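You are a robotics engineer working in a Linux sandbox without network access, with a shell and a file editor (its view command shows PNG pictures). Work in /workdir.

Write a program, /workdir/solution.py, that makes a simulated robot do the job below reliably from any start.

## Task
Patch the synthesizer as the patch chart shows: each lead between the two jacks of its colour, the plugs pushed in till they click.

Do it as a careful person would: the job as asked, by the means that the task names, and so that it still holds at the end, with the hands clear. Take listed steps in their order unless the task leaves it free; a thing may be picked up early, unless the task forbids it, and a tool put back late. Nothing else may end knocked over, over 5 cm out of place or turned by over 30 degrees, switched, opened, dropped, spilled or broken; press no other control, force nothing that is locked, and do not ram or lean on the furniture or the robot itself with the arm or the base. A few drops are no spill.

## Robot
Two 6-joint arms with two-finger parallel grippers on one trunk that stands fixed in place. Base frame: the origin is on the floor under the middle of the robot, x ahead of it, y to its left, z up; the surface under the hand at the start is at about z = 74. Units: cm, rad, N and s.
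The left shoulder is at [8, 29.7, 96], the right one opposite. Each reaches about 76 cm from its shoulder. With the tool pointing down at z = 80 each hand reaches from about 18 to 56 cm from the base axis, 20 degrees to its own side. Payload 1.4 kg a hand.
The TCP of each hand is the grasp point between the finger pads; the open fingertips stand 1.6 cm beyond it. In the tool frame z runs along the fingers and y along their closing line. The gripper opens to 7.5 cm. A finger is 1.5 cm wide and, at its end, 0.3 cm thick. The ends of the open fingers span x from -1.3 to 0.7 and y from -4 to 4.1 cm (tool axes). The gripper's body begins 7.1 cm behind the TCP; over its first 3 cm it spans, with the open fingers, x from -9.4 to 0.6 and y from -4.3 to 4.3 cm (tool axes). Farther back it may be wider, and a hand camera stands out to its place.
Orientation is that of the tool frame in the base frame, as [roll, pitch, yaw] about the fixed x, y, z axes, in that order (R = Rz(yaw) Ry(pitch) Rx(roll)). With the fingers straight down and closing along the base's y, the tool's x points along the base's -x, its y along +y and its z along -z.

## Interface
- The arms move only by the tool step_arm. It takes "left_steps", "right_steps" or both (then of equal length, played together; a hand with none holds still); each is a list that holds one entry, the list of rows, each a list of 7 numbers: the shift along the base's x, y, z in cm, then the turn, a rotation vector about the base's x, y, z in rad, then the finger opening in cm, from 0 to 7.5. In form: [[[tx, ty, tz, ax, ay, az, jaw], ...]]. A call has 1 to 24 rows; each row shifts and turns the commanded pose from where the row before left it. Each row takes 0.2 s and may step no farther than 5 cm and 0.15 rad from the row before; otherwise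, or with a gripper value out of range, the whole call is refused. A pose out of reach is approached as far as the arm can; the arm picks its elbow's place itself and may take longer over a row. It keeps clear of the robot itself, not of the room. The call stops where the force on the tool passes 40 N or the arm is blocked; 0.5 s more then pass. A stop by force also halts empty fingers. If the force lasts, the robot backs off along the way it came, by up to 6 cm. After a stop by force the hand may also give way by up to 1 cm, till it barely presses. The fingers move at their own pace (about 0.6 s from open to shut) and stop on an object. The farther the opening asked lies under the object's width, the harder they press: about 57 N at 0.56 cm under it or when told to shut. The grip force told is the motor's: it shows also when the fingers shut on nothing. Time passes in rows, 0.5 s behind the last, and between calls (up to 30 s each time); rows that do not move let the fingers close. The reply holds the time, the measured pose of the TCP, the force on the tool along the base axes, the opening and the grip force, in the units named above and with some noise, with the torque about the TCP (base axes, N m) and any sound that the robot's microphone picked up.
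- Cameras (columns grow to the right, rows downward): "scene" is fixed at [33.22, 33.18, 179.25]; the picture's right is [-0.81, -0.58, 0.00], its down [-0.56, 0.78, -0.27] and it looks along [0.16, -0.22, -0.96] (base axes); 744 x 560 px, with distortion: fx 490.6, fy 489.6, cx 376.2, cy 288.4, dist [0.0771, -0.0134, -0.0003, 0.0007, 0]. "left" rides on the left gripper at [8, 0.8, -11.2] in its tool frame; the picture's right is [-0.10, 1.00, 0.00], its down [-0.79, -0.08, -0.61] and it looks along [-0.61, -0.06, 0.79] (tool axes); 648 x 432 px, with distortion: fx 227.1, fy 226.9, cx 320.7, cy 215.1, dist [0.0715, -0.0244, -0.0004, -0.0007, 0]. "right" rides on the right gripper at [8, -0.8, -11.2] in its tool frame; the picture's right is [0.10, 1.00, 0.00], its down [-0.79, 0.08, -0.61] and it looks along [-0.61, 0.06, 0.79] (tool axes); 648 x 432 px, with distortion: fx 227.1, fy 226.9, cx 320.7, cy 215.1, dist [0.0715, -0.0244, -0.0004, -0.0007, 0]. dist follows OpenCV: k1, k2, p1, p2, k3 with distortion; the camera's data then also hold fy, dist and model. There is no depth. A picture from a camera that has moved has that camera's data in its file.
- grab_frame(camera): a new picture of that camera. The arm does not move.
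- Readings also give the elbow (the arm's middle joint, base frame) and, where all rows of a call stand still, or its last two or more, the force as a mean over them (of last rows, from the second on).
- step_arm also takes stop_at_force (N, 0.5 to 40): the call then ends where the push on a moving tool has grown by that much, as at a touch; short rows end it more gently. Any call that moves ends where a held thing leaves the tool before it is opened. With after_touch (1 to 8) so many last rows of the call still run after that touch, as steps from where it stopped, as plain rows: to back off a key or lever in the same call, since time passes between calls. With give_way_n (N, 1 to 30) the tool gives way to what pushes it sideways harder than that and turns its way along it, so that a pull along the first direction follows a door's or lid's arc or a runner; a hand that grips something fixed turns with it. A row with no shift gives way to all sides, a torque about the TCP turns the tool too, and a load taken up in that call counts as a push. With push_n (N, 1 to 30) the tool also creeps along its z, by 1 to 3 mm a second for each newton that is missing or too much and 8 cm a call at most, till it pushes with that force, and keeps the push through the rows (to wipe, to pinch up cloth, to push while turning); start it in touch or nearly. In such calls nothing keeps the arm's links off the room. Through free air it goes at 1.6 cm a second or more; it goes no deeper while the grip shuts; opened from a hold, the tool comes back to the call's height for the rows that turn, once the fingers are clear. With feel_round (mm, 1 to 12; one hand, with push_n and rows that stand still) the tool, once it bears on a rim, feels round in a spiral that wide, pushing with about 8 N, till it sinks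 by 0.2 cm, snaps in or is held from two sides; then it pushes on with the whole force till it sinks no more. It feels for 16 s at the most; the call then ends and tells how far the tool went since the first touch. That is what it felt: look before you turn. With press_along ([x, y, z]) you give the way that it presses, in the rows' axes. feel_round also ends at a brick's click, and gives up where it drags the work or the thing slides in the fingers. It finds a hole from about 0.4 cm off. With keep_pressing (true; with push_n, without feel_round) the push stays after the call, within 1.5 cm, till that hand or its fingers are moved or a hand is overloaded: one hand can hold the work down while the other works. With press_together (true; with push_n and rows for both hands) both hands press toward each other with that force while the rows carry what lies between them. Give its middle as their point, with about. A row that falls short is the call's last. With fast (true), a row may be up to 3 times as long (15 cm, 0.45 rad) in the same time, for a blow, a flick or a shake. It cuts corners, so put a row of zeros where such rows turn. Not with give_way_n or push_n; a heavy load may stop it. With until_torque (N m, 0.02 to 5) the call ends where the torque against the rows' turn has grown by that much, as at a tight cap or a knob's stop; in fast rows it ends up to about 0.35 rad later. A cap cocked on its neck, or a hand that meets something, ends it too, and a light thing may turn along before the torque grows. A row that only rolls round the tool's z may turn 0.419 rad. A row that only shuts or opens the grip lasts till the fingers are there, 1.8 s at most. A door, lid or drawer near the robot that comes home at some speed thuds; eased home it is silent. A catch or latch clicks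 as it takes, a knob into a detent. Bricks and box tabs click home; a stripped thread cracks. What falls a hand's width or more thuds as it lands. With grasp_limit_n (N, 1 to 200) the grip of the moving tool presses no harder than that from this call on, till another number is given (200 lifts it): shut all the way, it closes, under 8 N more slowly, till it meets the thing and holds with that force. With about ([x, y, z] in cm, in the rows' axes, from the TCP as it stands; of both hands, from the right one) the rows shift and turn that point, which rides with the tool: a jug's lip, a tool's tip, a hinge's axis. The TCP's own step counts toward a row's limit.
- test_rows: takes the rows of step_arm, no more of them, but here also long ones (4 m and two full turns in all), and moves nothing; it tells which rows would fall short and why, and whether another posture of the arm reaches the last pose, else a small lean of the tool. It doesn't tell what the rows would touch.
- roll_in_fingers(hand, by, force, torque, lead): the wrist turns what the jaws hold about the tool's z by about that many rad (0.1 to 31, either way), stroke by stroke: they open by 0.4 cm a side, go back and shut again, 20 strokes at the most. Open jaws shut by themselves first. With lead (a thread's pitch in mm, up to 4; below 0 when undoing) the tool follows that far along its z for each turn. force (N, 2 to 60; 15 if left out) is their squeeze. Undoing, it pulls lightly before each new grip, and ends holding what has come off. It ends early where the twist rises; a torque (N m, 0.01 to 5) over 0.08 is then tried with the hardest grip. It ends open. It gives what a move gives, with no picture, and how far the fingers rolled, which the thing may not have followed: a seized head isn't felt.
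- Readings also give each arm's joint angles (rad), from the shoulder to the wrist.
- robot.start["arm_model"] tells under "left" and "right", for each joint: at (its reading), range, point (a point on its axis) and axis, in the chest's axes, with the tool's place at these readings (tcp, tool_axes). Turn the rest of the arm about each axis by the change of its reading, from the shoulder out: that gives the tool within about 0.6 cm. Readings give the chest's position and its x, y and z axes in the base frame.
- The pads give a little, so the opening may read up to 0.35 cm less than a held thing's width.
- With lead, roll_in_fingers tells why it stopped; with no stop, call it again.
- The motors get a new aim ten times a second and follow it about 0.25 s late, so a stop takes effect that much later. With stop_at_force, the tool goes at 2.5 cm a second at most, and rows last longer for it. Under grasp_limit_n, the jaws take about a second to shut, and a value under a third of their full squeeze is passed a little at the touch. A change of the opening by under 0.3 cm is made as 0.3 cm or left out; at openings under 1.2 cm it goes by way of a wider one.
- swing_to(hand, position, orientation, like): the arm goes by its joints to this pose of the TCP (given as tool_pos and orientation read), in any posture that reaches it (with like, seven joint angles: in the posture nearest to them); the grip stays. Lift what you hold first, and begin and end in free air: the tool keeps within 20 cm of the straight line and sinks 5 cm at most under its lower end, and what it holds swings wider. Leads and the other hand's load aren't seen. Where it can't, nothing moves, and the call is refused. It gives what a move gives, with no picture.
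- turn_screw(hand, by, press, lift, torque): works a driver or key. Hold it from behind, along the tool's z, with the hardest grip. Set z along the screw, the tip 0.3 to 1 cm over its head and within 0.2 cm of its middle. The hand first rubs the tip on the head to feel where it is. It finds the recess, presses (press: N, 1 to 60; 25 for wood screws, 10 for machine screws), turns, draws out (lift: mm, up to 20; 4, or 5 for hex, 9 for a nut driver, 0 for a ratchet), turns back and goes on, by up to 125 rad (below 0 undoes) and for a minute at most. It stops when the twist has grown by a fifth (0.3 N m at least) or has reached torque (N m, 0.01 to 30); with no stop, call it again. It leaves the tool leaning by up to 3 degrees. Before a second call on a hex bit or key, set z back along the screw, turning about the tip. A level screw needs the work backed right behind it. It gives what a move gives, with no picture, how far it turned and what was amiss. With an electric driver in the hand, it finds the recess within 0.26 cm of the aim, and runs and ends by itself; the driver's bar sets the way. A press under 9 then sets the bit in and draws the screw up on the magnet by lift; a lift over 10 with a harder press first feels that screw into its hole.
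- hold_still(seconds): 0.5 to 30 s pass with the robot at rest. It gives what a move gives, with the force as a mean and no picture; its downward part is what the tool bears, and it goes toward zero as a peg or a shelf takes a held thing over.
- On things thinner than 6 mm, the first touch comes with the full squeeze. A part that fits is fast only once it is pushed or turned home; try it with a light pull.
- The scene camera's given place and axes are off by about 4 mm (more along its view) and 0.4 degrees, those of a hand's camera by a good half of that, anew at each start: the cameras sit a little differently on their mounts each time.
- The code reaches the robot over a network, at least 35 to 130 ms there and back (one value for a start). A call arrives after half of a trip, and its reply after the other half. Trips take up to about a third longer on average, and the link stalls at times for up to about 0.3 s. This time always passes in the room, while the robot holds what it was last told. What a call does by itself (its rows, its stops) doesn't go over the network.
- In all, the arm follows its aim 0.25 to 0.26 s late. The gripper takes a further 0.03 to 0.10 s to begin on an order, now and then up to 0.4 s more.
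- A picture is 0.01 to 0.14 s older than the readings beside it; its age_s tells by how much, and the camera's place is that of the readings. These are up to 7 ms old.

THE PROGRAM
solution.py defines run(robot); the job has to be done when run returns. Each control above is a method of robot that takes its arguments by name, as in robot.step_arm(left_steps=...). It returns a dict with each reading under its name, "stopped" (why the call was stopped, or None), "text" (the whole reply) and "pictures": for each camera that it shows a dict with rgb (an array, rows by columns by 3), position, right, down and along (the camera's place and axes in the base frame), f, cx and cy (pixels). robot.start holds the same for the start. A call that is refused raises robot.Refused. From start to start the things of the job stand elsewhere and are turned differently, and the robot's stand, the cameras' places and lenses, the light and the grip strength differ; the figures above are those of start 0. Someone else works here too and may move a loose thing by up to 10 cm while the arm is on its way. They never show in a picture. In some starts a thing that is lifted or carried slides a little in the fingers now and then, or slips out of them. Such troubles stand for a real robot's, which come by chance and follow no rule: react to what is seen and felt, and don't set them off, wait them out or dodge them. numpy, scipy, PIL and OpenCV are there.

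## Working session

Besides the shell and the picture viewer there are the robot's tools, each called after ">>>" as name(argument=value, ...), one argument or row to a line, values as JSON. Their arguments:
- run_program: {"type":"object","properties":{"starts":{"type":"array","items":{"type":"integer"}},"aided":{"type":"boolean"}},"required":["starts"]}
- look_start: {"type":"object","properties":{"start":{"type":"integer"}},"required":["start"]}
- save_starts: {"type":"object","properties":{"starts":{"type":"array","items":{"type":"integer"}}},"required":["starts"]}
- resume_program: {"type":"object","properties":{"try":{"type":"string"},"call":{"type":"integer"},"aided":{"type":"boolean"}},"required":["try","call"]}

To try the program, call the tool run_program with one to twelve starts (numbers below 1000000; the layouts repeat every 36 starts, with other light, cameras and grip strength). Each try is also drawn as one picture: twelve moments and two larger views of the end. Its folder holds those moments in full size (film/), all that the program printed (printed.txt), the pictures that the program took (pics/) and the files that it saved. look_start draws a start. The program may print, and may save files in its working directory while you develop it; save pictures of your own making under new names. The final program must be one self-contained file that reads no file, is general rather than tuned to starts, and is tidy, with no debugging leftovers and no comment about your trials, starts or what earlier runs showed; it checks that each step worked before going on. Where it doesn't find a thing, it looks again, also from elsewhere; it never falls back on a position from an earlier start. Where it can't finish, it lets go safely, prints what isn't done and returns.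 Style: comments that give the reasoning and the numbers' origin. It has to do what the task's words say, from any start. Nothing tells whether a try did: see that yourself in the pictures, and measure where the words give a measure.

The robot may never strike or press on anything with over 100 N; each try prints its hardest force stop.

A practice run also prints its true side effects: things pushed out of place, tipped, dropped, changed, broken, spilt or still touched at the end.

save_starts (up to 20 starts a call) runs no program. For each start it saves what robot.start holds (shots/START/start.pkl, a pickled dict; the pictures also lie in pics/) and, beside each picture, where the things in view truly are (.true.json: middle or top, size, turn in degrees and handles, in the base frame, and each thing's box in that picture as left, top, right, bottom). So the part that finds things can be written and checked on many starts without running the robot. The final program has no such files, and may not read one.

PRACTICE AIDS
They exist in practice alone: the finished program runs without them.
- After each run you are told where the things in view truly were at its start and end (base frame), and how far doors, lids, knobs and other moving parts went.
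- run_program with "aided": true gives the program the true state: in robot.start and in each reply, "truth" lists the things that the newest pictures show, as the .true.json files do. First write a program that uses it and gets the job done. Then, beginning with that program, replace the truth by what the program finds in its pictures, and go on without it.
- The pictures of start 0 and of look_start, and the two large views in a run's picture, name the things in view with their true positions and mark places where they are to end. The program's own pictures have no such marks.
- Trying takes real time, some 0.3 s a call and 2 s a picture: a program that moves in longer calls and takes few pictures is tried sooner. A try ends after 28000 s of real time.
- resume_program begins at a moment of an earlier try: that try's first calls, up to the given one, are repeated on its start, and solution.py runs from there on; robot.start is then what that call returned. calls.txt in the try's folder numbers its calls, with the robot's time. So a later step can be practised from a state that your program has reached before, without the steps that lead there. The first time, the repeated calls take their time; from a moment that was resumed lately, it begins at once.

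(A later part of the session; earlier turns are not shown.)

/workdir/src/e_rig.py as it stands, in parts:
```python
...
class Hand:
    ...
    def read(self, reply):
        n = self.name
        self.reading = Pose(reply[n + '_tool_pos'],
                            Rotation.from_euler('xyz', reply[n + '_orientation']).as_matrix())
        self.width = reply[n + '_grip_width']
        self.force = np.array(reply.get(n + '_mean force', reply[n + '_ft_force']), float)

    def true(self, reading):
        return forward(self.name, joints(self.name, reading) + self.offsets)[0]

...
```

```bash
cd /workdir && ls && ls -d */ | head -50; cat ev.sh; cat seg.sh; cat c7.py
```

```text
__pycache__
build.sh
c1.py
c2.py
c3.py
c4.py
c5.py
c6.py
c7.py
cal0.pkl
cal1.pkl
cal10.pkl
cal11.pkl
cal17.pkl
cal2.pkl
cal21.pkl
cal3.pkl
cal30.pkl
cal34.pkl
cal4.pkl
cal5.pkl
cal6.pkl
cal7.pkl
cal8.pkl
cal9.pkl
core.py
crop.py
data
dbg.py
dev.py
dry.py
e1.py
e2.py
e3.py
ed.py
ev.sh
exp1.py
final.py
harness.py
hov.py
ins.py
lg.sh
mk_take.py
mkdev.sh
mkfinal.py
old
pics
pp.py
runs
seg.sh
sheet.py
shots
show.py
solution.py
src
start0
synths.pkl
t10.py
t11.py
t12.py
t13.py
t14.py
t15.py
t3.py
t6.py
t7.py
t8.py
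t9.py
v
w1.py
w10.py
w11.py
w2.py
w3.py
w4.py
w5.py
w6.py
w7.py
w8.py
w9.py
x1.py
x2.py
x3.py
x4.py
x5.py
x6.py
x7.py
x8.py
x9.py
y1.py
y10.py
y11.py
y12.py
y2.py
y3.py
y4.py
y5.py
y6.py
y7.py
y8.py
y9.py
z1.py
z10.py
z11.py
z12.py
z13.py
z14.py
z15.py
z2.py
z3.py
z4.py
z5.py
z6.py
z7.py
z8.py
z9.py
zs.py
zz.py
__pycache__/
data/
old/
pics/
runs/
shots/
src/
start0/
v/
#!/bin/bash
# events only
for d in "$@"; do echo -n "== ${d##*start}"
grep -E "^STATE|lead:|come out|^PECK|^FORCED t|^pushed|^caught|^inspected|stopped': '[^s]|force on|heard': '[^s]|out of reach|not done|^stopped|again" $d/log.txt | awk '/^STATE/{if($2!=c){printf "\n[%s #%s t%d] ",substr($2,1,3),$3,$(NF-2)}; c=$2; n=$3; next} /^caught/{if($2<0.45)printf "c%s ",$2; next} /^PECK snap/{printf "S "; next} /^PECK/{printf "p"; next} /^  #/{s=$0; sub(/.*(stopped|heard|out of reach)/,"",s); match($0,/(heard|stopped|out of reach).*/); printf "<%s %s> ",$1,substr($0,RSTART,70); next} {s=$0; gsub(/ +/," ",s); printf "<#%s %s> ",n,substr(s,1,70)}'; echo; done
#!/bin/bash
# seg.sh run.start from to
awk -v a=$2 -v b=$3 '/^  #/{n=substr($1,2)+0} n>=a&&n<=b' runs/${1/./_start}/log.txt | sed -E "s/ F\[[^]]*\]//g; s/, 'press_along': \[0, 0, -1\]//; s/  +/ /g; s/grab_frame \{'camera': '(.)[a-z]*'\}/pic \1/" | cut -c1-${4:-170}
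from dbg import *
import glob,cv2
def last(d,k):
    pics=sorted(glob.glob(d+'/pics/*.png'),key=lambda f:int(f.split('/')[-1].split('_')[0])); return pics[-k]
ims=[]
for a in sys.argv[3:]:
    d=f'runs/{sys.argv[1]}_start{a}'
    for k in map(int,sys.argv[2].split(',')):
        im=cv2.imread(last(d,k))[...,::-1][25:225,190:456][::-1,::-1]; im=cv2.resize(im,(640,480),interpolation=cv2.INTER_CUBIC)
        im=np.uint8(255*(im/255.)**0.8); cv2.putText(im,f'{a}',(3,24),0,0.9,(255,255,0),2); ims.append(im)
tile(ims,3,'v/a.jpg')
```

```bash
cd /workdir && sed -n 1560,2048p solution.py
```

```text
        twist, lean = ((0, 84), (0.7, 100), (-0.7, 110))[self.troubles % 3]
        pose = offering(holder, twist)
        plug = Plug(hanging(holder.plug.under(pose)) + 2.5 * UP, -UP)    # a kinked cable hangs higher
        headings = bearing(hand.name, plug.middle) + SIDE[hand.name] * np.array([0.25, -0.6])
        hand.jaw = 5
        if holder.pose.p[2] < 120:
            self.lift(holder)
        rig.go({holder: pose, hand: facing(hand, plug.middle, 27, headings[0], lean)}, gently=True)
        views = [rig.look(hand)]
        rig.go({hand: facing(hand, plug.middle, 27, headings[1], lean)}, straight=False)
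        views.append(rig.look(hand))
        plug = self.locate(views, colour, plug, doubts([2.5, 2.5, 2], [0.35, 0.35, 0]), 20000)
        # Those views give the tilt. The arm's errors cancel only in views from near the grip.
        pose = plan_catch(hand, plug)
        stands = [pose * Pose(at, np.eye(3)) for at in CATCH_STANDS[hand.name]]
        rig.go({hand: stands[0]}, speed=15)
        views = [self.await_rest(hand, colour, plug)]
        rig.go({hand: stands[1]}, speed=10)
        views.append(rig.look(hand))
        seen = self.locate(views, colour, plug, doubts([0.8, 0.8, 0.6], [0.04, 0.04, 0.04]))
        pose = pose.shifted(seen.tip - plug.tip)
        rig.go({hand: pose}, speed=6)
        rig.settle(hand, pose, 0.2)
        self.shut_on_pin(hand, seen)

    def shut_on_pin(self, hand, plug):
        held = flat(plug.under(hand.pose.inverse()))
        self.rig.grip(hand, 0)
        if not between(hand.width, ON_PIN):
            self.release(hand, 5)
            self.back_off(hand, 7)
            raise Trouble('the fingers missed the pin')
        hand.plug, hand.hold = held, 'pin'

    def passing_place(self, taker, colour):
        """High up, where the free plug hangs clear, or above the plug that is in its jack."""
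        for spot in map(self.spot, self.seated_of(colour)):
            return np.array([max(spot[0], 39), spot[1], PANEL_Z + 23])
        return np.array([41, 3 * SIDE[taker.name], 125.])

    def let_go(self, hand, colour):
        """Lowers the hand's plug to where it will hang from the other hand, and lets it go there."""
        holder = self.other(hand)
        grip = barrel_grip(self.lean_for(hand, colour))
        giving = handover(hand, holder, self.passing_place(hand, colour), grip, holder.plug)[1]
        spot = hanging(holder.plug.under(giving)) + 4 * UP
        heading = bearing(hand.name, spot)
        self.rig.go({holder: giving, hand: placed(tool(heading, rad(75)), hand.plug.middle, spot - level(heading))},
                    bows={hand: -13 * level(heading)})
        self.release(hand, 4)
        self.rig.go({hand: hand.aim.shifted(-9 * level(heading) + 2 * UP)})

    def take(self, hand, colour):
        """Takes the plug that the other hand holds by the pin: by its barrel, from behind."""
        rig, holder = self.rig, self.other(hand)
        grip = barrel_grip(self.lean_for(hand, colour))
        hand.jaw = 3.4
        for _ in range(3):
            pose, giving = handover(hand, holder, self.passing_place(hand, colour), grip, holder.plug)
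            plug = holder.plug.under(giving)
            # From straight behind the cable hides the plug in part, so the first look is from the side.
            heading = np.arctan2(plug.way[1], plug.way[0]) + SIDE[hand.name] * rad(35)
            rig.go({hand: facing(hand, plug.middle, 23, heading)})
            if norm(holder.aim.to(giving)) > 0.1:
                rig.go({holder: giving}, speed=12)
            sights = [HeldSight(rig.look(hand), colour, plug.middle, (2.5, 8))]
            expected, plug = plug, self.offered(sights, holder)
            if angle(plug.way, expected.way) < rad(16):
                break
            holder.plug = flat(plug.under(holder.pose.inverse()))
        side = pose.R[:, 1]
        pose = plug.frame(side) * grip.frame(Y).inverse()
        # The cable often bends aside. Fingers that came from behind would fold it in beside the
        # barrel; from above they press it down and out of the grip.
        rig.go({hand: pose.shifted(-4.5 * pose.R[:, 0])}, speed=12, bows={hand: -2 * pose.R[:, 0]})
        sights.append(HeldSight(rig.look(hand), colour, plug.middle, (2.5, 8)))
        plug = self.offered(sights, holder)
        pose = plug.frame(side) * grip.frame(Y).inverse()
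        rig.go({hand: pose}, speed=5)
        rig.settle(hand, pose, 0.12)
        held = flat(plug.under(hand.pose.inverse()), hand.midline)
        rig.grip(hand, 0)
        if not between(hand.width, ON_BARREL):
            self.release(hand, 3.4)
            self.back_off(hand, 6)
            raise Trouble('the fingers missed the barrel')
        hand.plug, hand.hold, self.doubted, self.misheld = held, 'barrel', False, False
        self.release(holder, 3)
        self.back_off(holder, 8)

    def offered(self, sights, holder):
        """The plug in the holder's fingers; if it isn't where it was, the cable has swivelled it."""
        fits = []
        for held in [holder.plug] + [pin_grip(rad(slant)) for slant in (27, 55)]:
            guess = held.under(holder.pose)
            fits.append(fit_plug(sights, guess, pivot_doubts(guess, holder.pose.R), 8000))
            if fits[-1][1] > 1:
                break
        plug, rating = max(fits, key=lambda fit: fit[1])
        if rating < HELD:
            raise Trouble('the offered plug is not to be seen')
        return plug

    def remeasure(self, hand, colour, view, touched=False):
        """Corrects the held plug's place by the hand's own camera, which cannot tell its
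        distance. Once the tip has touched the panel its height is known, and that is kept."""
        view, plug = view.moved(hand.mount), hand.plug
        hand.views = hand.views[-2:] + [view]
        # A second plug is often hidden by its own cable; the white one is too like the rings.
        if self.other(hand).hold and colour != 'white':
            seen, rating = fit_plug([HeldSight(view, colour, plug.middle, (0, 4.2))], plug,
                                    doubts([0.3, 0.15, 0], [0, 0, 0], ray_axes(view, plug.middle)), 500)
            if rating > 0.7:
                hand.middles.append(seen.middle[1])
        plug = flat(plug, hand.midline)
        ahead = np.cross(Y, unit(plug.tip - view.pose.p))
        along = np.cross(Y, plug.way) if touched else ahead
        hand.plug = Plug(plug.middle + end_shift(hand.views, colour, plug) * along / (along @ ahead), plug.way)

    def show(self, hand, spot):
        """Holds the plug out above the spot; the other hand's camera looks at it from the side.
        Gives that picture, and the pose in which the other hand could take the pin."""
        rig, helper = self.rig, self.other(hand)
        place = np.array([max(spot[0], 39), spot[1], PANEL_Z + 23])
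        pose, pin_pose = handover(hand, helper, place, hand.plug, pin_grip())
        rig.go({hand: pose, helper: self.aside(helper, spot, 13, 97, 35)})
        plug = hand.plug.under(pose)
        heading = np.arctan2(plug.way[1], plug.way[0]) + SIDE[hand.name] * rad(100)
        rig.go({helper: facing(helper, plug.tip, 24, heading)})
        return rig.look(helper), pin_pose

    def shown(self, hand, colour, views):
        """The plug that the hand holds by the barrel, fitted to pictures from two sides."""
        guess, axes = hand.plug.under(hand.pose), hand.pose.R
        plug, rating = fit_plug([HeldSight(view, colour, guess.middle, (0, 3.8)) for view in views], guess,
                                doubts([0.5, 0.2, 0.5], [0.2, 0.02, 0.2], axes, axes))
        return plug if made_out(colour, rating) else guess

    def inspect(self, hand, colour, spot):
        """Measures the held plug with both hands' cameras."""
        rig, helper = self.rig, self.other(hand)
        plug = self.shown(hand, colour, [self.show(hand, spot)[0], rig.look(hand)])
        hand.plug, hand.views = flat(plug.under(hand.pose.inverse()), hand.midline), []
        rig.go({helper: self.aside(helper, spot, 13, 97, 35)})
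        self.check_grip(hand, colour)

    def check_grip(self, hand, colour):
        grip = barrel_grip(self.lean_for(hand, colour))
        if angle(hand.plug.way, grip.way) > rad(17):
            raise BadGrip('the plug has swivelled in the fingers')

    def take_back(self, holder, colour):
        """The other hand takes a second plug by its pin again, so that it can be gripped anew."""
        rig, hand = self.rig, self.other(holder)
        hand.jaw = 3.4
        view, pose = self.show(holder, self.spot(self.seated_of(colour)[0]))
        rig.go({hand: pose * Pose([0, 0, -7], np.eye(3))}, speed=12, bows={hand: -3 * pose.R[:, 2]})
        plug = self.shown(holder, colour, [view, rig.look(hand)])
        pose = plug.frame(pose.R[:, 1]) * pin_grip().frame(Y).inverse()
        rig.go({hand: pose}, speed=5)
        rig.settle(hand, pose, 0.15)
        self.shut_on_pin(hand, plug)
        self.release(holder, 3.4)
        # Up and back, so that the cable sinks out from between the fingers.
        rig.go({holder: first_reachable(holder, [holder.aim * Pose([-up, 0, -4], np.eye(3)) for up in (5, 3, 1)])},
               speed=8)

    # ------------------------------------------------------------ plugging in

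    def panel_view(self, hand):
        """A picture of the hand's camera, its pose set right by the jacks in view."""
        view = self.rig.look(hand)
        seen = fit_panel(view, self.panel, (0.5, 0.02), self.face)
        if seen:
            hand.drift = seen[0].pose * view.pose.inverse()
        view = view.moved(hand.drift * view.pose)
        view.tool = hand.drift * view.tool
        return view

    def push_home(self, hand, spot):
        """Pushes a plug that is in the hole. The pin fits so closely that a tilt of 2 degrees
        wedges it, so the hand rocks it ever wider. True once it has clicked."""
        rig, start = self.rig, hand.pose.p
        # Friction adds some newtons to these, and the robot stops at 40 N.
        for force, tilt in ((20, 0), (22, 3.5), (22, 6), (27, 6)):
            if not rig.clicked:
                rig.press(hand, force, rocking(hand, hand.drift.inverse().at(spot), rad(tilt)))
            if rig.clicked or rig.stopped:
                break
            self.check_holds()
            if norm((hand.pose.p - start)[:2]) > 1:
                raise Trouble('the plug gives way in the fingers')
        return rig.clicked

    def ease_off(self, hand, jaw):
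        """Takes the push off before the fingers open, lest they drop onto the panel."""
        self.rig.press(hand, 1, [hand.aim] * 4)
        self.rig.grip(hand, jaw)

    def push_anew(self, hand, spot):
        """A plug that is well in stands by itself. If it goes no farther, the fingertips may have
        met the panel or a cable, or it is still wedged: the fingers take it anew and higher up."""
        rig = self.rig
        self.ease_off(hand, 2.2)
        pose = hand.pose.shifted(0.6 * UP)
        rig.go({hand: pose}, speed=3)
        rig.settle(hand, pose, 0.15)
        rig.grip(hand, 0)
        self.check_holds()
        return self.push_home(hand, spot)

    def draw(self, hand, colour, tip):
        """The open fingers take a plug that stands in a jack, with its tip there, and draw it."""
        rig = self.rig
        self.panel_view(hand)
        plug = by_tip(hand.drift.inverse().at(tip), -UP)
        pose = upright(hand, barrel_grip(self.lean_for(hand, colour)), plug.tip)
        rig.go({hand: pose}, speed=4)
        rig.settle(hand, pose, 0.15)
        hand.plug, hand.hold = flat(plug.under(hand.pose.inverse()), hand.midline), 'barrel'
        rig.grip(hand, 0)
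        self.check_holds()
        pivot = plug.tip + PIN_LENGTH * UP
        if not all(rig.send({hand: rocking(hand, pivot, rad(4), rise)}) for rise in (2.5, 3.5)):
            raise Trouble('the plug sticks in its jack')

    def stir(self, hand, spot):
        """Sweeps cables away from the jack: the tip goes round it, just above the panel."""
        centre = hand.aim.shifted(spot - self.panel_view(hand).tool.at(hand.plug.tip))
        heights = np.r_[3, 2, 1, 0.5, [0.15] * 26, 1, 2, 3]
        angles = (-1) ** len(self.blocked) * 0.35 * np.arange(len(heights)) + 2 * len(self.blocked)
        self.rig.send({hand: [centre.shifted(1.6 * level(a) + h * UP) for a, h in zip(angles, heights)]})

    def sound(self, hand, spot):
        """A picture, and how far below the spot it shows the held plug's tip to be."""
        view = self.panel_view(hand)
        return view, spot[2] - view.tool.at(hand.plug.tip)[2]

    def peck(self, hand, colour, jack):
        """Sets the tip down on the jack till it goes in. True once it has clicked.
        Each descent is long and straight, as friction makes the tip wander where a joint turns back."""
        rig, spot = self.rig, self.spot(jack)
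        outward = rot_z(bearing(hand.name, spot))
        hand.drift, touched, cluttered, misses = SAME, False, jack in self.blocked, 0
        rig.clicked = False
        for _ in PECKS:
            target = spot + outward @ [PECKS[misses][0] - INWARD, PECKS[misses][1], 0]
            above = upright(hand, hand.plug, hand.drift.inverse().at(target + 4 * UP))
            rig.go({hand: above}, speed=10)
            if cluttered:
                self.stir(hand, spot)
                rig.go({hand: above}, speed=5)
            for height in (2, 0.5):
                view = self.panel_view(hand)
                self.remeasure(hand, colour, view, touched)
                error = target + height * UP - view.tool.at(hand.plug.tip)
                rig.go({hand: hand.aim.shifted(error)}, speed=5)
            rig.press(hand, 10, [hand.aim] * 7)
            self.check_holds()
            view, depth = self.sound(hand, spot)
            # On the panel the tip's height is known to 0.45 cm.
            if depth > 0.5 or rig.clicked:
                if self.push_home(hand, spot):
                    return True
                view, depth = self.sound(hand, spot)
            if depth > 1.2:
                if gaping(view, spot) > 0.6:
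                    raise Trouble('the plug has shifted in the fingers')
                if self.push_anew(hand, spot):
                    return True
                # What keeps it out then is a cable under the barrel, 0.3 cm thick.
                self.ease_off(hand, 2.2)
                if rig.clicked:
                    return True
                self.blocked.append(jack)
                self.draw(hand, colour, spot - min(depth, PIN_LENGTH - 0.3) * UP)
                touched, cluttered, misses = False, True, 0
            else:
                # The tip lies on the panel, which tells what the camera can't: how far off it is.
                ray = view.tool.at(hand.plug.tip) - view.pose.p
                shift = np.clip(depth, -0.45, 0.45) * ray / ray[2]
                hand.plug = Plug(hand.plug.middle + shift @ view.tool.R, hand.plug.way)
                touched, cluttered, misses = True, misses == 3, misses + 1
        return False

    def insert(self, hand, colour):
        """Puts the held plug into the farther of its free jacks, so that the hand need not reach
        over it for the second one."""
        rig, helper = self.rig, self.other(hand)
        jack = max((jack for jack in self.patch[colour] if jack not in self.seated),
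                   key=lambda jack: norm(self.spot(jack) - shoulder(hand.name)))
        spot, heading = self.spot(jack), bearing(hand.name, self.spot(jack))
        if hand.pose.p[2] > 115 and helper.hold:
            rig.go({hand: Pose(spot + 45 * UP - 4 * level(heading), tool(heading, rad(80))),
                    helper: beside(helper, spot, 8, 106, 70)})
            rig.go({hand: placed(tool(heading, rad(45)), hand.plug.tip, spot + 19 * UP),
                    helper: beside(helper, spot, 12, 92, 35)})
        elif self.doubted:
            self.inspect(hand, colour, spot)
        rig.go({hand: upright(hand, hand.plug, spot + 9 * UP), helper: self.aside(helper, spot, 16, 87.5, 10)})
        view = rig.look(hand)
        if not (self.follow_synthesizer(view) or self.follow_synthesizer(rig.look())):
            raise Trouble('the jacks are not to be seen')
        if norm(self.spot(jack) - spot) > 2:
            return
        self.remeasure(hand, colour, view)
        self.doubted = True
        if not self.peck(hand, colour, jack):
            raise (BadGrip if self.troubles else Trouble)(f'the plug does not click into {jack_name(jack)}')
        self.seated[jack], self.doubted = colour, False
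        self.ease_off(hand, 2.8)
        hand.plug = hand.hold = None
        # Up till the cable is out from between the fingers.
        clear = [hand.aim.shifted(16 * UP - back * level(heading)) for back in (0, 3, 6, 9)]
        rig.go({hand: first_reachable(hand, clear)}, speed=10)

    def check_seated(self, colour):
        """After a pop and at the end, strikes from the list the plugs that have come out. While one
        hand holds a lead, the other looks only for that lead's first plug."""
        rig, free = self.rig, [hand for hand in self.hands if not hand.hold]
        jacks = list(self.seated) if len(free) == 2 else self.seated_of(colour)
        if not (free and jacks):
            return
        middle, views = np.mean([self.spot(jack) for jack in jacks], 0), []
        for hand in free:
            other = self.other(hand)
            if other.hold:
                rig.go({other: beside(other, middle, 15, 94, 20)})
            else:
                park(rig, other)
            for pose in filter(None, (viewpoint(hand, middle, SIDE[hand.name] * twist, lean, 35)
                                      for twist, lean in ((0.3, 15), (0, 40), (-0.7, 30)))):
                rig.move({hand: pose}, straight=False, bows={hand: 4 * UP})
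                self.follow_synthesizer(rig.look(hand))
                views.append(self.panel_view(hand))
        doubt = {jack: max((gaping(view, self.spot(jack)) for view in views), default=0)
                 - max((standing(view, self.seated[jack], self.spot(jack)) for view in views), default=0)
                 for jack in jacks}
        # Cables may hide an empty jack, so for each pop the most doubtful one counts as empty.
        heard = rig.pops if len(free) == 2 else 0
        for rank, jack in enumerate(sorted(jacks, key=doubt.get, reverse=True)):
            if doubt[jack] > (-0.1 if rank < heard else 0.5):
                print(f'the {self.seated.pop(jack)} plug has come out of {jack_name(jack)}')
                rig.pops = max(rig.pops - 1, 0)
        if len(free) == 2:
            rig.pops = 0

    def unplug(self, colour):
        """Draws a lead's first plug again: its second one can be caught only while it hangs."""
        rig, hand, jack = self.rig, self.inserters(colour)[0], self.seated_of(colour)[0]
        grip, tip = barrel_grip(self.lean_for(hand, colour)), self.spot(jack) - PIN_LENGTH * UP
        park(rig, self.other(hand))
        hand.jaw, hand.drift, pops = 3, SAME, rig.pops
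        rig.go({hand: upright(hand, grip, tip + 20 * UP)}, straight=False, bows={hand: 8 * UP})
        rig.go({hand: upright(hand, grip, tip + 6 * UP)})
        self.draw(hand, colour, tip)
        del self.seated[jack]
        rig.pops = pops

    # ------------------------------------------------------------ one lead

    def step(self, colour):
        """Does what comes next for this lead, going by what the hands hold."""
        self.check_holds()
        holds = {hand.hold: hand for hand in self.hands}
        busy = self.busy()
        first_in = self.seated_of(colour)
        inserters = self.inserters(colour)
        if not busy:
            (self.unplug if first_in else self.pick)(colour)
        elif 'barrel' in holds and first_in and self.misheld:
            self.take_back(holds['barrel'], colour)
        elif 'barrel' in holds and (first_in or 'pin' in holds):
            self.insert(holds['barrel'], colour)
        elif len(busy) == 2:
            self.let_go(holds.get('across') or inserters[0], colour)
        elif 'pin' in holds and (first_in or holds[None] in inserters):
            self.take(holds[None], colour)
        else:
            self.catch(busy[0], colour)

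    def recover(self):
        """Finds out what the hands still hold and takes them clear of the work."""
        rig = self.rig
        rig.wait(1)
        for hand in self.hands:
            if not (hand.hold and hand.width > ON_PIN[0]):
                self.release(hand, max(hand.jaw, 3))
            pose = hand.pose.shifted(np.clip(93 - hand.pose.p[2], 0, 9) * UP)
            if hand.pose.p[2] < 92 and hand.leeway(pose) > 0.02:
                rig.move({hand: pose}, speed=8)

    def put_down(self, colour):
        """Lets one plug go: to hang from the other hand, to lie by the plug that is in, or on the table."""
        rig = self.rig
        hand = min(self.busy(), key=lambda hand: hand.hold == 'pin')
        spots = [self.spot(jack) for jack in self.seated_of(colour)]
        try:
            if self.other(hand).hold:
                return self.let_go(hand, colour)
            park(rig, self.other(hand))
            if spots:
                rig.go({hand: beside(hand, spots[0], 13, 92, 10)})
            else:
                spot = self.panel.at([0, SIDE[hand.name] * (HALF + 8), TABLE - PANEL_Z])
                for lean, height in ((60, 40), (15, 7)):
                    R = tool(bearing(hand.name, spot), rad(lean))
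                    rig.go({hand: placed(R, hand.plug.middle, spot + height * UP)}, speed=10)
        except Trouble as trouble:
            print(f'{colour} lead: {trouble}')
        self.release(hand, 5)
        park(rig, hand)

    def is_patched(self, colour):
        return len(self.seated_of(colour)) == 2

    def patch_lead(self, colour):
        """Steps on till the lead is in. A step that fails thrice is undone: a second plug goes back
        to the other hand, any other is let go."""
        self.troubles = total = 0
        checked = 0
        while not self.is_patched(colour):
            try:
                if self.rig.pops > checked:
                    self.check_seated(colour)
                checked = self.rig.pops
                self.step(colour)
                self.troubles = 0
            except Trouble as trouble:
                print(f'{colour} lead: {trouble}')
                self.troubles, total = self.troubles + 1, total + 1
                self.recover()
                if total > 8:
                    return
                if self.busy() and (self.troubles > 2 or isinstance(trouble, BadGrip)):
                    self.troubles = 0
                    if self.seated_of(colour) and self.busy()[0].hold == 'barrel' and not self.misheld:
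                        self.misheld = True
                    else:
                        self.put_down(colour)

    # ------------------------------------------------------------ the whole patch

    def open_leads(self):
        """Near rows first, so that no cable has sunk over a jack that is still to be used."""
        left = [colour for colour in self.patch if not self.is_patched(colour)]
        return sorted(left, key=lambda colour: (-sum(row for _, row in self.patch[colour]), colour == 'white'))

    def prepare(self):
        """Finds the synthesizer and reads the chart."""
        for last in (False, False, True):
            try:
                self.panel, self.face = survey(self.rig)
                self.patch, self.chart = self.read_patch()
                return
            except Trouble as trouble:
                if last:
                    raise
                print(f'{trouble}; looking again')

    def patch_all(self):
        """A lead that will not go in is left for later; each has three turns."""
        tries = dict.fromkeys(self.patch, 0)
        while self.open_leads():
            colour = min(self.open_leads(), key=tries.get)
            tries[colour] += 1
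            if tries[colour] > 3:
                return
            try:
                self.patch_lead(colour)
            finally:
                while self.busy():
                    self.put_down(colour)
            if self.rig.pops or not self.open_leads():
                self.check_seated(None)


def run(robot):
    job = Job(Rig(robot))
    try:
        job.prepare()
        job.patch_all()
    except (Trouble, robot.Refused) as trouble:
        print(f'stopped: {trouble}')
    park(job.rig)
    if not job.patch:
        print('not done: no lead is patched')
    for colour in job.open_leads():
        print(f'not done: the {colour} lead,', ' to '.join(jack_name(jack) for jack in job.patch[colour]))
```

```bash
cd /workdir && ls runs | tail -30; ls runs/035_start83; cat runs/035_start83/printed.txt; tail -30 runs/035_start83/calls.txt | cut -c1-220; wc -l runs/035_start83/calls.txt
```

```text
033_start61
033_start62
033_start63
033_start64
033_start85
033_start88
034_start65
034_start66
034_start67
034_start68
034_start69
034_start70
034_start71
034_start72
034_start73
034_start74
034_start75
034_start76
035_start77
035_start78
035_start79
035_start80
035_start81
035_start82
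035_start83
035_start84
035_start86
035_start87
035_start89
035_start90
calls.txt
film
film.png
pics
printed.txt
solution.py
796 1190.6 s step_arm
797 1192.5 s step_arm
798 1192.6 s grab_frame
799 1195.5 s step_arm
800 1196.8 s step_arm
801 1198.4 s step_arm
802 1200.6 s step_arm
803 1203.6 s step_arm
804 1205.3 s step_arm
805 1205.4 s grab_frame
806 1206.1 s grab_frame
807 1208.4 s step_arm
808 1208.4 s grab_frame
809 1209.3 s grab_frame
810 1211.6 s step_arm
811 1211.7 s grab_frame
812 1212.5 s grab_frame
813 1218.0 s step_arm
814 1221.2 s step_arm
815 1224.4 s step_arm
816 1224.4 s grab_frame
817 1225.3 s grab_frame
818 1227.3 s step_arm
819 1227.4 s grab_frame
820 1228.2 s grab_frame
821 1230.5 s step_arm
822 1230.5 s grab_frame
823 1231.1 s grab_frame
824 1234.4 s step_arm
825 1237.7 s step_arm
825 runs/035_start83/calls.txt
```

```bash
cd /workdir && ls shots | head -40; ls shots/0; python3 -c "
import json,glob
f=glob.glob('shots/0/pics/*scene*.true.json')[0]
print(open(f).read()[:5000])"
```

```text
0
1
10
11
12
13
14
15
16
17
18
19
2
20
21
22
23
24
25
26
27
28
29
3
30
31
32
33
34
35
4
5
6
7
8
9
pics
start.pkl
{"time_s": 0.0, "things": [{"name": "red patch lead", "centre": [48.6, -35.2, 74.3], "corners": [[46.0, -29.4, 74.7], [46.4, -39.6, 74.2], [52.4, -38.1, 74.2], [50.2, -29.1, 74.7]], "top_z": 74.7, "box": [473, 131, 511, 171]}, {"name": "red plug", "centre": [45.8, -26.0, 74.7], "size": [1.4, 1.4, 7.2], "yaw": -27.0, "tilt": 90, "foot_top_z": [74.0, 75.4], "box": [472, 170, 490, 195]}, {"name": "red plug", "centre": [49.9, -25.7, 74.7], "size": [1.4, 1.4, 7.2], "yaw": -56.0, "tilt": 90, "foot_top_z": [74.0, 75.4], "box": [457, 162, 473, 187]}, {"name": "yellow patch lead", "centre": [42.4, 32.2, 74.3], "corners": [[38.8, 26.3, 74.7], [42.9, 25.3, 74.7], [45.2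, 37.1, 74.2], [42.3, 37.6, 74.2]], "top_z": 74.7, "box": [320, 370, 375, 421]}, {"name": "yellow plug", "centre": [38.0, 23.0, 74.7], "size": [1.4, 1.4, 7.2], "yaw": -39.0, "tilt": 90, "foot_top_z": [74.0, 75.4]}, {"name": "yellow plug", "centre": [42.0, 22.0, 74.7], "size": [1.4, 1.4, 7.2], "yaw": -95.0, "tilt": 90, "foot_top_z": [74.0, 75.4]}, {"name": "green patch lead", "centre": [67.8, -30.3, 74.3], "corners": [[64.1, -24.6, 74.7], [67.8, -35.9, 74.2], [70.5, -35.0, 74.2], [68.2, -23.5, 74.7]], "top_z": 74.7, "box": [396, 103, 428, 146]}, {"name": "green plug", "centre": [63.2, -21.3, 74.7], "size": [1.4, 1.4, 7.2], "yaw": -14.0, "tilt": 90, "foot_top_z": [74.0, 75.4], "box": [402, 146, 414, 172]}, {"name": "green plug", "centre": [67.3, -20.2, 74.7], "size": [1.4, 1.4, 7.2], "yaw": -57.0, "tilt": 90, "foot_top_z": [74.0, 75.4], "box": [385, 141, 397, 168]}, {"name": "blue patch lead", "centre": [27.7, 27.2, 74.3], "corners": [[25.6, 32.1, 74.2], [26.1, 20.6, 74.7], [30.3, 20.9, 74.7], [28.6, 32.3, 74.2]], "top_z": 74.7, "box": [398, 412, 435, 448]}, {"name": "blue plug", "centre": [26.3, 17.2, 74.7], "size": [1.4, 1.4, 7.2], "yaw": -74.0, "tilt": 90, "foot_top_z": [74.0, 75.4]}, {"name": "blue plug", "centre": [30.5, 17.5, 74.7], "size": [1.4, 1.4, 7.2], "yaw": -17.0, "tilt": 90, "foot_top_z": [74.0, 75.4]}, {"name": "pink patch lead", "centre": [39.9, -32.1, 74.3], "corners": [[37.7, -25.5, 74.7], [38.5, -37.2, 74.2], [41.7, -37.1, 74.2], [41.9, -25.5, 74.7]], "top_z": 74.7, "box": [501, 156, 533, 182]}, {"name": "pink plug", "centre": [37.7, -22.1, 74.7], "size": [1.4, 1.4, 7.2], "yaw": -26.0, "tilt": 90, "foot_top_z": [74.0, 75.4]}, {"name": "pink plug", "centre": [41.9, -22.1, 74.7], "size": [1.4, 1.4, 7.2], "yaw": -30.0, "tilt": 90, "foot_top_z": [74.0, 75.4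]}, {"name": "purple patch lead", "centre": [48.9, 34.4, 74.3], "corners": [[47.3, 39.6, 74.2], [47.1, 27.7, 74.7], [51.3, 27.9, 74.7], [50.2, 39.9, 74.2]], "top_z": 74.7, "box": [292, 357, 341, 415]}]}
```

```bash
cd /workdir && grep -n "^class \|^def \|^    def " solution.py | sed -n 18,200p; cat mkdev.sh build.sh; cat dev.py | head -60
```

```text
98:    def nudged(self, x):
101:    def to(self, other):
108:def placed(R, local, point):
121:def shoulder(hand):
125:def bearing(hand, point):
130:def forward(hand, q):
145:def joints(hand, pose):
163:def leeway(q):
173:class View:
176:    def __init__(self, picture, pose=None):
186:    def moved(self, pose):
191:    def pixel(self, points):
201:    def inside(self, uv, border=2):
206:    def plan(self, frame, corner, size, scale, image=None):
228:def jack_place(jack):
232:def jack_name(jack):
236:def panel_pose(x, y, yaw, z=PANEL_Z):
240:def panel_drawing(scale):
245:    def px(x, y):
264:def detail(grey, fine, coarse):
270:def best_match(image, template):
278:    def vertex(a, b, c):
284:def search_panel(view):
297:def aim_roughly(view, panel):
318:def panel_detail(view, panel, border=0):
330:def ring_drawing():
344:def find_marks(view, panel, reach, patches, face):
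361:def laid_on(view, panel, points, pixels):
363:    def moved(x):
369:def whole(seen):
374:def fit_panel(view, panel, slack, face=None):
409:class Plug:
412:    def __init__(self, middle, way):
416:    def tip(self):
420:    def cable_end(self):
423:    def under(self, pose):
426:    def frame(self, side):
432:def tones(rgb):
437:def hue_of(chroma):
441:def likeness(tone, colour, ground, strict):
452:def probe_weights():
455:    def mix(s, aside=0., ahead=0., bulge=0., place=1.):
479:def probe(image, uv):
484:class Sight:
490:    def __init__(self, view, colour, near, strict=False):
500:    def anchors(self, middles, ways):
508:    def edges(self, anchors, fine):
514:    def rate(self, middles, ways, fine=True):
519:    def chroma(self, plug):
524:class HeldSight(Sight):
527:    def __init__(self, view, colour, near, shown):
539:    def edges(self, anchors, fine):
545:def end_ratings(view, colour, plug, shifts):
550:    def at(point, aside, ahead):
555:    def contrast(inner, outer, full):
579:def end_shift(views, colour, plug):
589:def doubts(shift, lean, shift_axes=np.eye(3), lean_axes=np.eye(3)):
594:def ray_axes(view, point):
599:def fit_plug(sights, guess, doubt, tries=5000):
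604:    def poses(z):
608:    def merit(z, fine):
630:def disc_place(jack):
634:def chart_drawing(scale):
639:    def box(x0, x1, y0, y1, grey):
642:    def px(x, y):
663:def search_chart(view, panel):
667:    def trial(foot, yaw, scale, template):
684:def read_chart(view, chart):
711:def table_chroma(view, panel):
721:def finger_corners(jaw, side):
727:def outlines(view, panel, chart):
743:def lying_plugs(view, colour, centre, size, hidden, height=LYING):
781:def standing(view, colour, spot):
792:def gaping(view, spot):
802:class Trouble(Exception):
806:class BadGrip(Trouble):
810:class Hand:
813:    def __init__(self, name, start):
827:    def read(self, reply):
834:    def true(self, reading):
837:    def angles(self, pose, within_limits=False):
841:    def leeway(self, pose):
845:    def pose(self):
849:    def midline(self):
853:    def aim(self):
857:def pace(rows, gently):
864:class Rig:
867:    def __init__(self, robot):
875:    def note(self, reply):
885:    def send(self, paths, **options):
910:    def move(self, goals, speed=20., straight=True, gently=False, bows=None, **options):
928:    def go(self, goals, **options):
933:    def way(hand, start, goal, straight, bow):
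953:    def settle(self, hand, goal, within=0.12, tries=2):
961:    def grip(self, hand, jaw):
965:    def press(self, hand, force, poses):
973:    def wait(self, seconds):
976:    def look(self, hand=None):
990:def calibrate(rig, panel, sightings):
1001:    def unpack(z):
1008:    def errors(z):
1017:    def misfit(z):
1030:def viewpoint(hand, target, heading, lean, distance):
1041:def parking(hand):
1050:def lookout(hand, x, y, z, lean):
1057:def park(rig, *hands):
1066:def find_synthesizer(rig):
1081:def survey(rig):
1130:def by_tip(tip, way):
1134:def pin_grip(slant=rad(27)):
1139:def barrel_grip(lean):
1146:def flat(plug, midline=0.):
1151:def pivot_doubts(plug, axes):
1158:def hanging(plug):
1165:def first_reachable(hand, poses, leeway=0.06):
1169:def offering(hand, twist):
1183:def facing(hand, point, distance, heading, lean=84):
1190:def plan_catch(hand, plug):
1206:def handover(taker, holder, place, grip, held):
1210:    def room(hand, pose):
1231:def beside(hand, point, out, height, lean):
1250:def waiting(hand):
1255:def upright(hand, plug, tip, heading=None):
1263:def rocking(hand, pivot, tilt, rise=0.):
1271:def needed_lean(hand, points):
1280:def hand_points(jaw):
1290:def box_distance(points, low, high):
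1294:def room_for(points, panel, chart, seated):
1305:def pick_choices():
1317:def plan_pick(hand, plug, room):
1350:def made_out(colour, rating):
1355:def between(value, limits):
1359:class Job:
1362:    def __init__(self, rig):
1375:    def other(self, hand):
1378:    def busy(self):
1381:    def spot(self, jack):
1384:    def seated_of(self, colour):
1387:    def aside(self, hand, spot, out, height, lean):
1390:    def lean_for(self, hand, colour):
1393:    def inserters(self, colour):
1398:    def release(self, hand, jaw):
1402:    def check_holds(self):
1406:    def back_off(self, hand, distance):
1410:    def follow_synthesizer(self, view):
1427:    def read_patch(self):
1449:    def lying(self, view, colour, centre, size, known=None):
1460:    def best_pick(self, plugs, hands, preferred):
1472:    def search_lead(self, colour):
1490:    def pick(self, colour):
1525:    def lift(self, hand):
1533:    def locate(self, views, colour, guess, doubt, tries=5000):
1539:    def await_rest(self, hand, colour, plug):
1556:    def catch(self, holder, colour):
1585:    def shut_on_pin(self, hand, plug):
1594:    def passing_place(self, taker, colour):
1600:    def let_go(self, hand, colour):
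1612:    def take(self, hand, colour):
1650:    def offered(self, sights, holder):
1663:    def remeasure(self, hand, colour, view, touched=False):
1679:    def show(self, hand, spot):
1691:    def shown(self, hand, colour, views):
1698:    def inspect(self, hand, colour, spot):
1706:    def check_grip(self, hand, colour):
1711:    def take_back(self, holder, colour):
1729:    def panel_view(self, hand):
1739:    def push_home(self, hand, spot):
1754:    def ease_off(self, hand, jaw):
1759:    def push_anew(self, hand, spot):
1771:    def draw(self, hand, colour, tip):
1786:    def stir(self, hand, spot):
1793:    def sound(self, hand, spot):
1798:    def peck(self, hand, colour, jack):
1845:    def insert(self, hand, colour):
1876:    def check_seated(self, colour):
1907:    def unplug(self, colour):
1921:    def step(self, colour):
1941:    def recover(self):
1952:    def put_down(self, colour):
1973:    def is_patched(self, colour):
1976:    def patch_lead(self, colour):
2003:    def open_leads(self):
2008:    def prepare(self):
#!/bin/bash
cd /workdir; ./build.sh; cat core.py harness.py > solution.py; python3 -m py_compile solution.py; python3 -m pyflakes core.py 2>/dev/null
#!/bin/bash
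cd /workdir; cat src/[a-z]_*.py > core.py; python3 -m py_compile core.py
import sys,traceback; sys.path.insert(0,'/workdir')
from dbg import *
from core import *
import core
class Stop(Exception): pass
def guarded(robot,body,secs=2500,troubles=6,make=None,check=True):
    k=startno(); robot=Wrap(robot); hook(robot); job=make(robot) if make else Job(Rig(robot)); rig=job.rig
    mark=core.mark
    def guard(job,c):
        mark(job,c)
        if time.time()-T0>secs: raise Stop('time')
        if open('log.txt').read().count(" lead: ")>troubles: raise Stop('troubles')
    core.mark=guard
    try:
        try: body(job,k)
        except (Trouble,Stop) as e: say('gave up',e)
        n=len(job.seated); dump(job,robot,'end')
        if not any(h.hold for h in job.hands):
            if check: job.check_seated(None)
            park(rig); rig.look()
        else:
            rig.look(); [rig.look(h) for h in job.hands]
        say('done',robot.t,round(time.time()-T0),n,len(job.seated))
    except Exception: print(traceback.format_exc()); say('CRASH',traceback.format_exc()[-200:])
def whole_job(job,k):
    job.prepare(); print(job.patch,job.open_leads()); job.patch_all()
```

```bash
cd /workdir && sed -n '/^class Hand/,/^def survey/p' solution.py | head -420
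```

```text
class Hand:
    """One arm. `reading` and `command` are in the robot's terms, `pose` and `aim` as they truly are."""

    def __init__(self, name, start):
        self.name = name
        self.offsets = np.zeros(6)    # true joint angles minus those read
        self.read(start)
        self.command = self.reading
        self.jaw = 7.5
        self.given_mount = self.reading.inverse() * View(start['pictures'][name]).pose
        self.mount = self.given_mount
        self.drift = SAME             # what is left of the pose's error, as last seen on the panel
        self.middles = []             # the y at which its camera has seen plugs between the pads
        self.views = []               # its camera's last pictures of the held plug, in the tool frame
        self.plug = None              # the held plug, in the tool frame
        self.hold = None              # how it is held: 'across', 'pin' or 'barrel'

    def read(self, reply):
        n = self.name
        self.reading = Pose(reply[n + '_tool_pos'],
                            Rotation.from_euler('xyz', reply[n + '_orientation']).as_matrix())
        self.width = reply[n + '_grip_width']
        self.force = np.array(reply.get(n + '_mean force', reply[n + '_ft_force']), float)

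    def true(self, reading):
        return forward(self.name, joints(self.name, reading) + self.offsets)[0]

    def angles(self, pose, within_limits=False):
        q = joints(self.name, pose) - self.offsets
        return np.clip(q, LIMITS[:, 0] + 0.02, LIMITS[:, 1] - 0.02) if within_limits else q

    def leeway(self, pose):
        return leeway(self.angles(pose))

    @property
    def pose(self):
        return self.true(self.reading)

    @property
    def midline(self):
        return np.median(self.middles or [0.])

    @property
    def aim(self):
        return self.true(self.command)


def pace(rows, gently):
    """Each row's share of a way, less at the start and the stop."""
    t = (np.arange(rows) + .5) / rows
    speed = np.sin(np.pi * t) ** 2 if gently else np.minimum(1, 4.5 * np.minimum(t, 1 - t))
    return speed / speed.sum()


class Rig:
    """Moves the hands by their true poses and takes pictures with their true camera poses."""

    def __init__(self, robot):
        self.robot = robot
        self.hands = {name: Hand(name, robot.start) for name in SIDE}
        self.scene_pose = View(robot.start['pictures']['scene']).pose
        self.grey = dict.fromkeys(robot.start['pictures'], (0., 0.1))    # each camera's white balance
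        self.clicked = False    # whether a click has been heard since this was last cleared
        self.pops = 0           # plugs that have been heard to come out and are not yet accounted for

    def note(self, reply):
        for hand in self.hands.values():
            hand.read(reply)
        heard = str(reply.get('heard', ''))
        self.clicked |= 'snap' in heard
        self.pops += 'pop' in heard
        self.short = any('out of reach' in key for key in reply)
        self.stopped = reply['stopped']
        return reply

    def send(self, paths, **options):
        """Plays true poses, one a row, for one or both hands. True if all rows were played."""
        count = len(next(iter(paths.values())))
        for first in range(0, count, 24):
            steps = {}
            for hand, path in paths.items():
                rows = []
                for pose in path[first:first + 24]:
                    command = forward(hand.name, hand.angles(pose, True))[0]
                    step = hand.command.to(command)
                    # A row may step 5 cm and 0.15 rad at most.
                    step *= min(1, 4.95 / max(norm(step[:3]), 1e-9), 0.148 / max(norm(step[3:]), 1e-9))
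                    hand.command = hand.command.nudged(step)
                    rows.append([*map(float, step), float(hand.jaw)])
                steps[hand.name + '_steps'] = [rows]
            self.note(self.robot.step_arm(**steps, **options))
            cut = bool(self.stopped or self.short)
            for hand in paths:
                # After a stop the robot's aim is where the hand is; it sags by 1.5 cm at most.
                if cut or norm(hand.command.p - hand.reading.p) > 1.5 and 'push_n' not in options:
                    hand.command = hand.reading
            if cut:
                return False
        return True

    def move(self, goals, speed=20., straight=True, gently=False, bows=None, **options):
        """Goes to the goals {hand: pose} at a mean speed in cm/s, on straight lines or by the joints,
        bowed aside by bows {hand: shift}. Gently, each call starts and stops smoothly and lasts
        three swings of a hanging plug."""
        ways = {hand: self.way(hand, hand.aim, goal, straight, (bows or {}).get(hand, np.zeros(3)))
                for hand, goal in goals.items()}
        peak, rows = 2. if gently else 1.3, 1
        for way in ways.values():
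            poses = [way(t) for t in np.linspace(0, 1, 9)]
            steps = np.array([a.to(b) for a, b in zip(poses, poses[1:])])
            length, swing = 8 * np.linalg.norm(steps.reshape(-1, 2, 3), axis=2).max(0)
            rows = max(rows, int(np.ceil(max(length / (0.2 * speed), peak * length / 4.8, peak * swing / 0.14))))
        calls = -(-rows // 24)
        rows = max(-(-rows // calls), 18 if gently else 1)
        shares = np.cumsum(pace(rows, gently))
        return all(self.send({hand: [way((k + t) / calls) for t in shares] for hand, way in ways.items()},
                             **options) for k in range(calls))

    def go(self, goals, **options):
        if not self.move(goals, **options):
            raise Trouble(f'a move fell short ({self.stopped or "out of reach"})')

    @staticmethod
    def way(hand, start, goal, straight, bow):
        """The pose at each share of the way: on a line where the arm can follow it, else by the joints."""
        if hand.leeway(goal) < 0.01:
            raise Trouble(f'the {hand.name} hand cannot reach {np.round(goal.p)}')
        step = start.to(goal)
        a, b = joints(hand.name, start), joints(hand.name, goal)

        def line(t):
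            return start.nudged(step * t).shifted(4 * t * (1 - t) * bow)

        def arc(t):
            # Raised by the shoulder alone, the other joints stay within their ranges.
            q, hump = a + (b - a) * t, 4 * t * (1 - t) * bow
            q[1] -= hump[2] / max(norm((forward(hand.name, q)[0].p - shoulder(hand.name))[:2]), 35)
            return forward(hand.name, q)[0].shifted(hump * [1, 1, 0])

        if straight and all(hand.leeway(line(t)) > 0.01 for t in np.linspace(0.1, 0.9, 9)):
            return line
        return arc

    def settle(self, hand, goal, within=0.12, tries=2):
        """Friction leaves the hand short of its aim: aims beyond by what is missing."""
        for _ in range(tries):
            error = hand.pose.to(goal)
            if norm(error[:3]) < within:
                break
            self.send({hand: [hand.aim.nudged(0.8 * error)]})

    def grip(self, hand, jaw):
        hand.jaw, hand.views = jaw, []
        self.send({hand: [hand.aim] * 2})

    def press(self, hand, force, poses):
        """Pushes straight down all through the poses. The robot then leaves its aim below the
        hand, by 1 cm for 15 N."""
        hand.views = []
        self.send({hand: poses}, push_n=force, press_along=[0, 0, -1])
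        if not self.stopped:
            hand.command = hand.command.shifted((hand.reading.p[2] - hand.command.p[2] - force / 15) * UP)

    def wait(self, seconds):
        self.note(self.robot.hold_still(seconds=float(np.clip(seconds, 0.5, 30))))

    def look(self, hand=None):
        name = hand.name if hand else 'scene'
        view = View(self.robot.grab_frame(camera=name)['pictures'][name])
        view.grey = self.grey[name]
        if hand is None:
            return view.moved(self.scene_pose)
        view.hand, view.jaw = hand, hand.width
        view.reading = view.pose * hand.given_mount.inverse()
        view.tool = hand.true(view.reading)
        return view.moved(view.tool * hand.mount)


# ---------------------------------------------------------------- calibration

def calibrate(rig, panel, sightings):
    """Fits the joints' zero errors, the cameras' mounts and the synthesizer's place to sightings
    (view, points, pixels) of its jacks. Gives the panel's pose and each sighting's misfit in pixels."""
    # The doubts are those that the robot's description gives for joints and cameras.
    arm = np.r_[rad([1.5, 1, 1, 3.5, 3.5, 3.5]), [0.2] * 3, [rad(0.25)] * 3]
    doubt = np.r_[arm, arm, [0.4, 0.4, 0.8], [rad(0.4)] * 3, [3, 3, 0.1, 0.15]]
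    scene = View(rig.robot.start['pictures']['scene']).pose
    hands = list(rig.hands.values())
    angles = [joints(v.hand.name, v.reading) if v.hand else None for v, _, _ in sightings]
    yaw = np.arctan2(panel.R[1, 0], panel.R[0, 0])

    def unpack(z):
        x = z * doubt
        arms = {h: (x[12 * k:12 * k + 6], h.given_mount.nudged(x[12 * k + 6:12 * k + 12]))
                for k, h in enumerate(hands)}
        return arms, scene.nudged(x[24:30]), panel_pose(panel.p[0] + x[30], panel.p[1] + x[31],
                                                        yaw + x[32], PANEL_Z + x[33])

    def errors(z):
        arms, scene_pose, place = unpack(z)
        for (view, points, pixels), q in zip(sightings, angles):
            pose = scene_pose
            if q is not None:
                offsets, mount = arms[view.hand]
                pose = forward(view.hand.name, q + offsets)[0] * mount
            yield view.moved(pose).pixel(place.at(points)) - pixels

    def misfit(z):
        # The play of the joints, about 1 mm, shifts all jacks of a picture alike: 1 pixel.
        parts = [np.r_[((e - e.mean(0)) / 0.6).ravel(), e.mean(0) / (0.8 if q is not None else 0.2)]
                 for e, q in zip(errors(z), angles)]
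        return np.concatenate(parts + [z])

    z = least_squares(misfit, np.zeros(len(doubt)), loss='soft_l1', f_scale=2., max_nfev=25).x
    arms, rig.scene_pose, place = unpack(z)
    for hand in hands:
        hand.offsets, hand.mount = arms[hand]
    return place, [float(np.sqrt((e ** 2).sum(1).mean())) for e in errors(z)]


def viewpoint(hand, target, heading, lean, distance):
    """A tool pose whose camera has the target amid the part of its picture that the gripper leaves
    free, as near as the arm can get to the wished lean and distance."""
    for more in range(0, 12):
        R = tool(bearing(hand.name, target) + heading * (1 - more / 14), rad(lean + 3 * more))
        pose = placed(R, hand.mount.p, target - R @ unit([-0.27, 0, 1]) * (distance + 0.7 * more))
        if hand.leeway(pose) > 0.1 and min(pose.p[2], pose.at(hand.mount.p)[2]) > PANEL_Z + 7:
            return pose
    return None


def parking(hand):
    s = SIDE[hand.name]
    return Pose([12, 50 * s, 100], tool(s * rad(60), rad(15)))


# x, y to the hand's own side, z and lean. Between them their pictures cover all that the hands reach.
LOOKOUTS = [(30, 24, 99, -3), (42, 24, 102, 18), (36, 6, 102, 5), (24, 32, 96, -10)]


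def lookout(hand, x, y, z, lean):
    """A pose from which the hand's camera, about 35 cm up, overlooks the table."""
    p = np.array([x, y * SIDE[hand.name], z], float)
    poses = [Pose(p, tool(0.3 * bearing(hand.name, p), rad(lean + more))) for more in range(0, 30, 3)]
    return next((pose for pose in poses if hand.leeway(pose) > 0.1), poses[-1])


def park(rig, *hands):
    for _ in range(3):
        away = {hand: parking(hand) for hand in hands or rig.hands.values()
                if norm(hand.aim.p - parking(hand).p) > 2}
        bows = {hand: max(0, 112 - hand.aim.p[2]) * 0.6 * UP for hand in away}
        if not away or rig.move(away, speed=30, straight=False, bows=bows):
            break


def find_synthesizer(rig):
    """Its rough pose, from the scene camera or else from the hands' cameras."""
    park(rig)
    score, panel = search_panel(rig.look())
    for hand in rig.hands.values():
        for lean in (5, 20):
            if score < 0.55:
                rig.move({hand: lookout(hand, 34, 8, 102, lean)}, straight=False)
                score, panel = max((score, panel), search_panel(rig.look(hand)), key=lambda found: found[0])
        park(rig)
    if score < 0.35:
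        raise Trouble('the synthesizer is not to be seen')
    return panel


def survey(rig):
```

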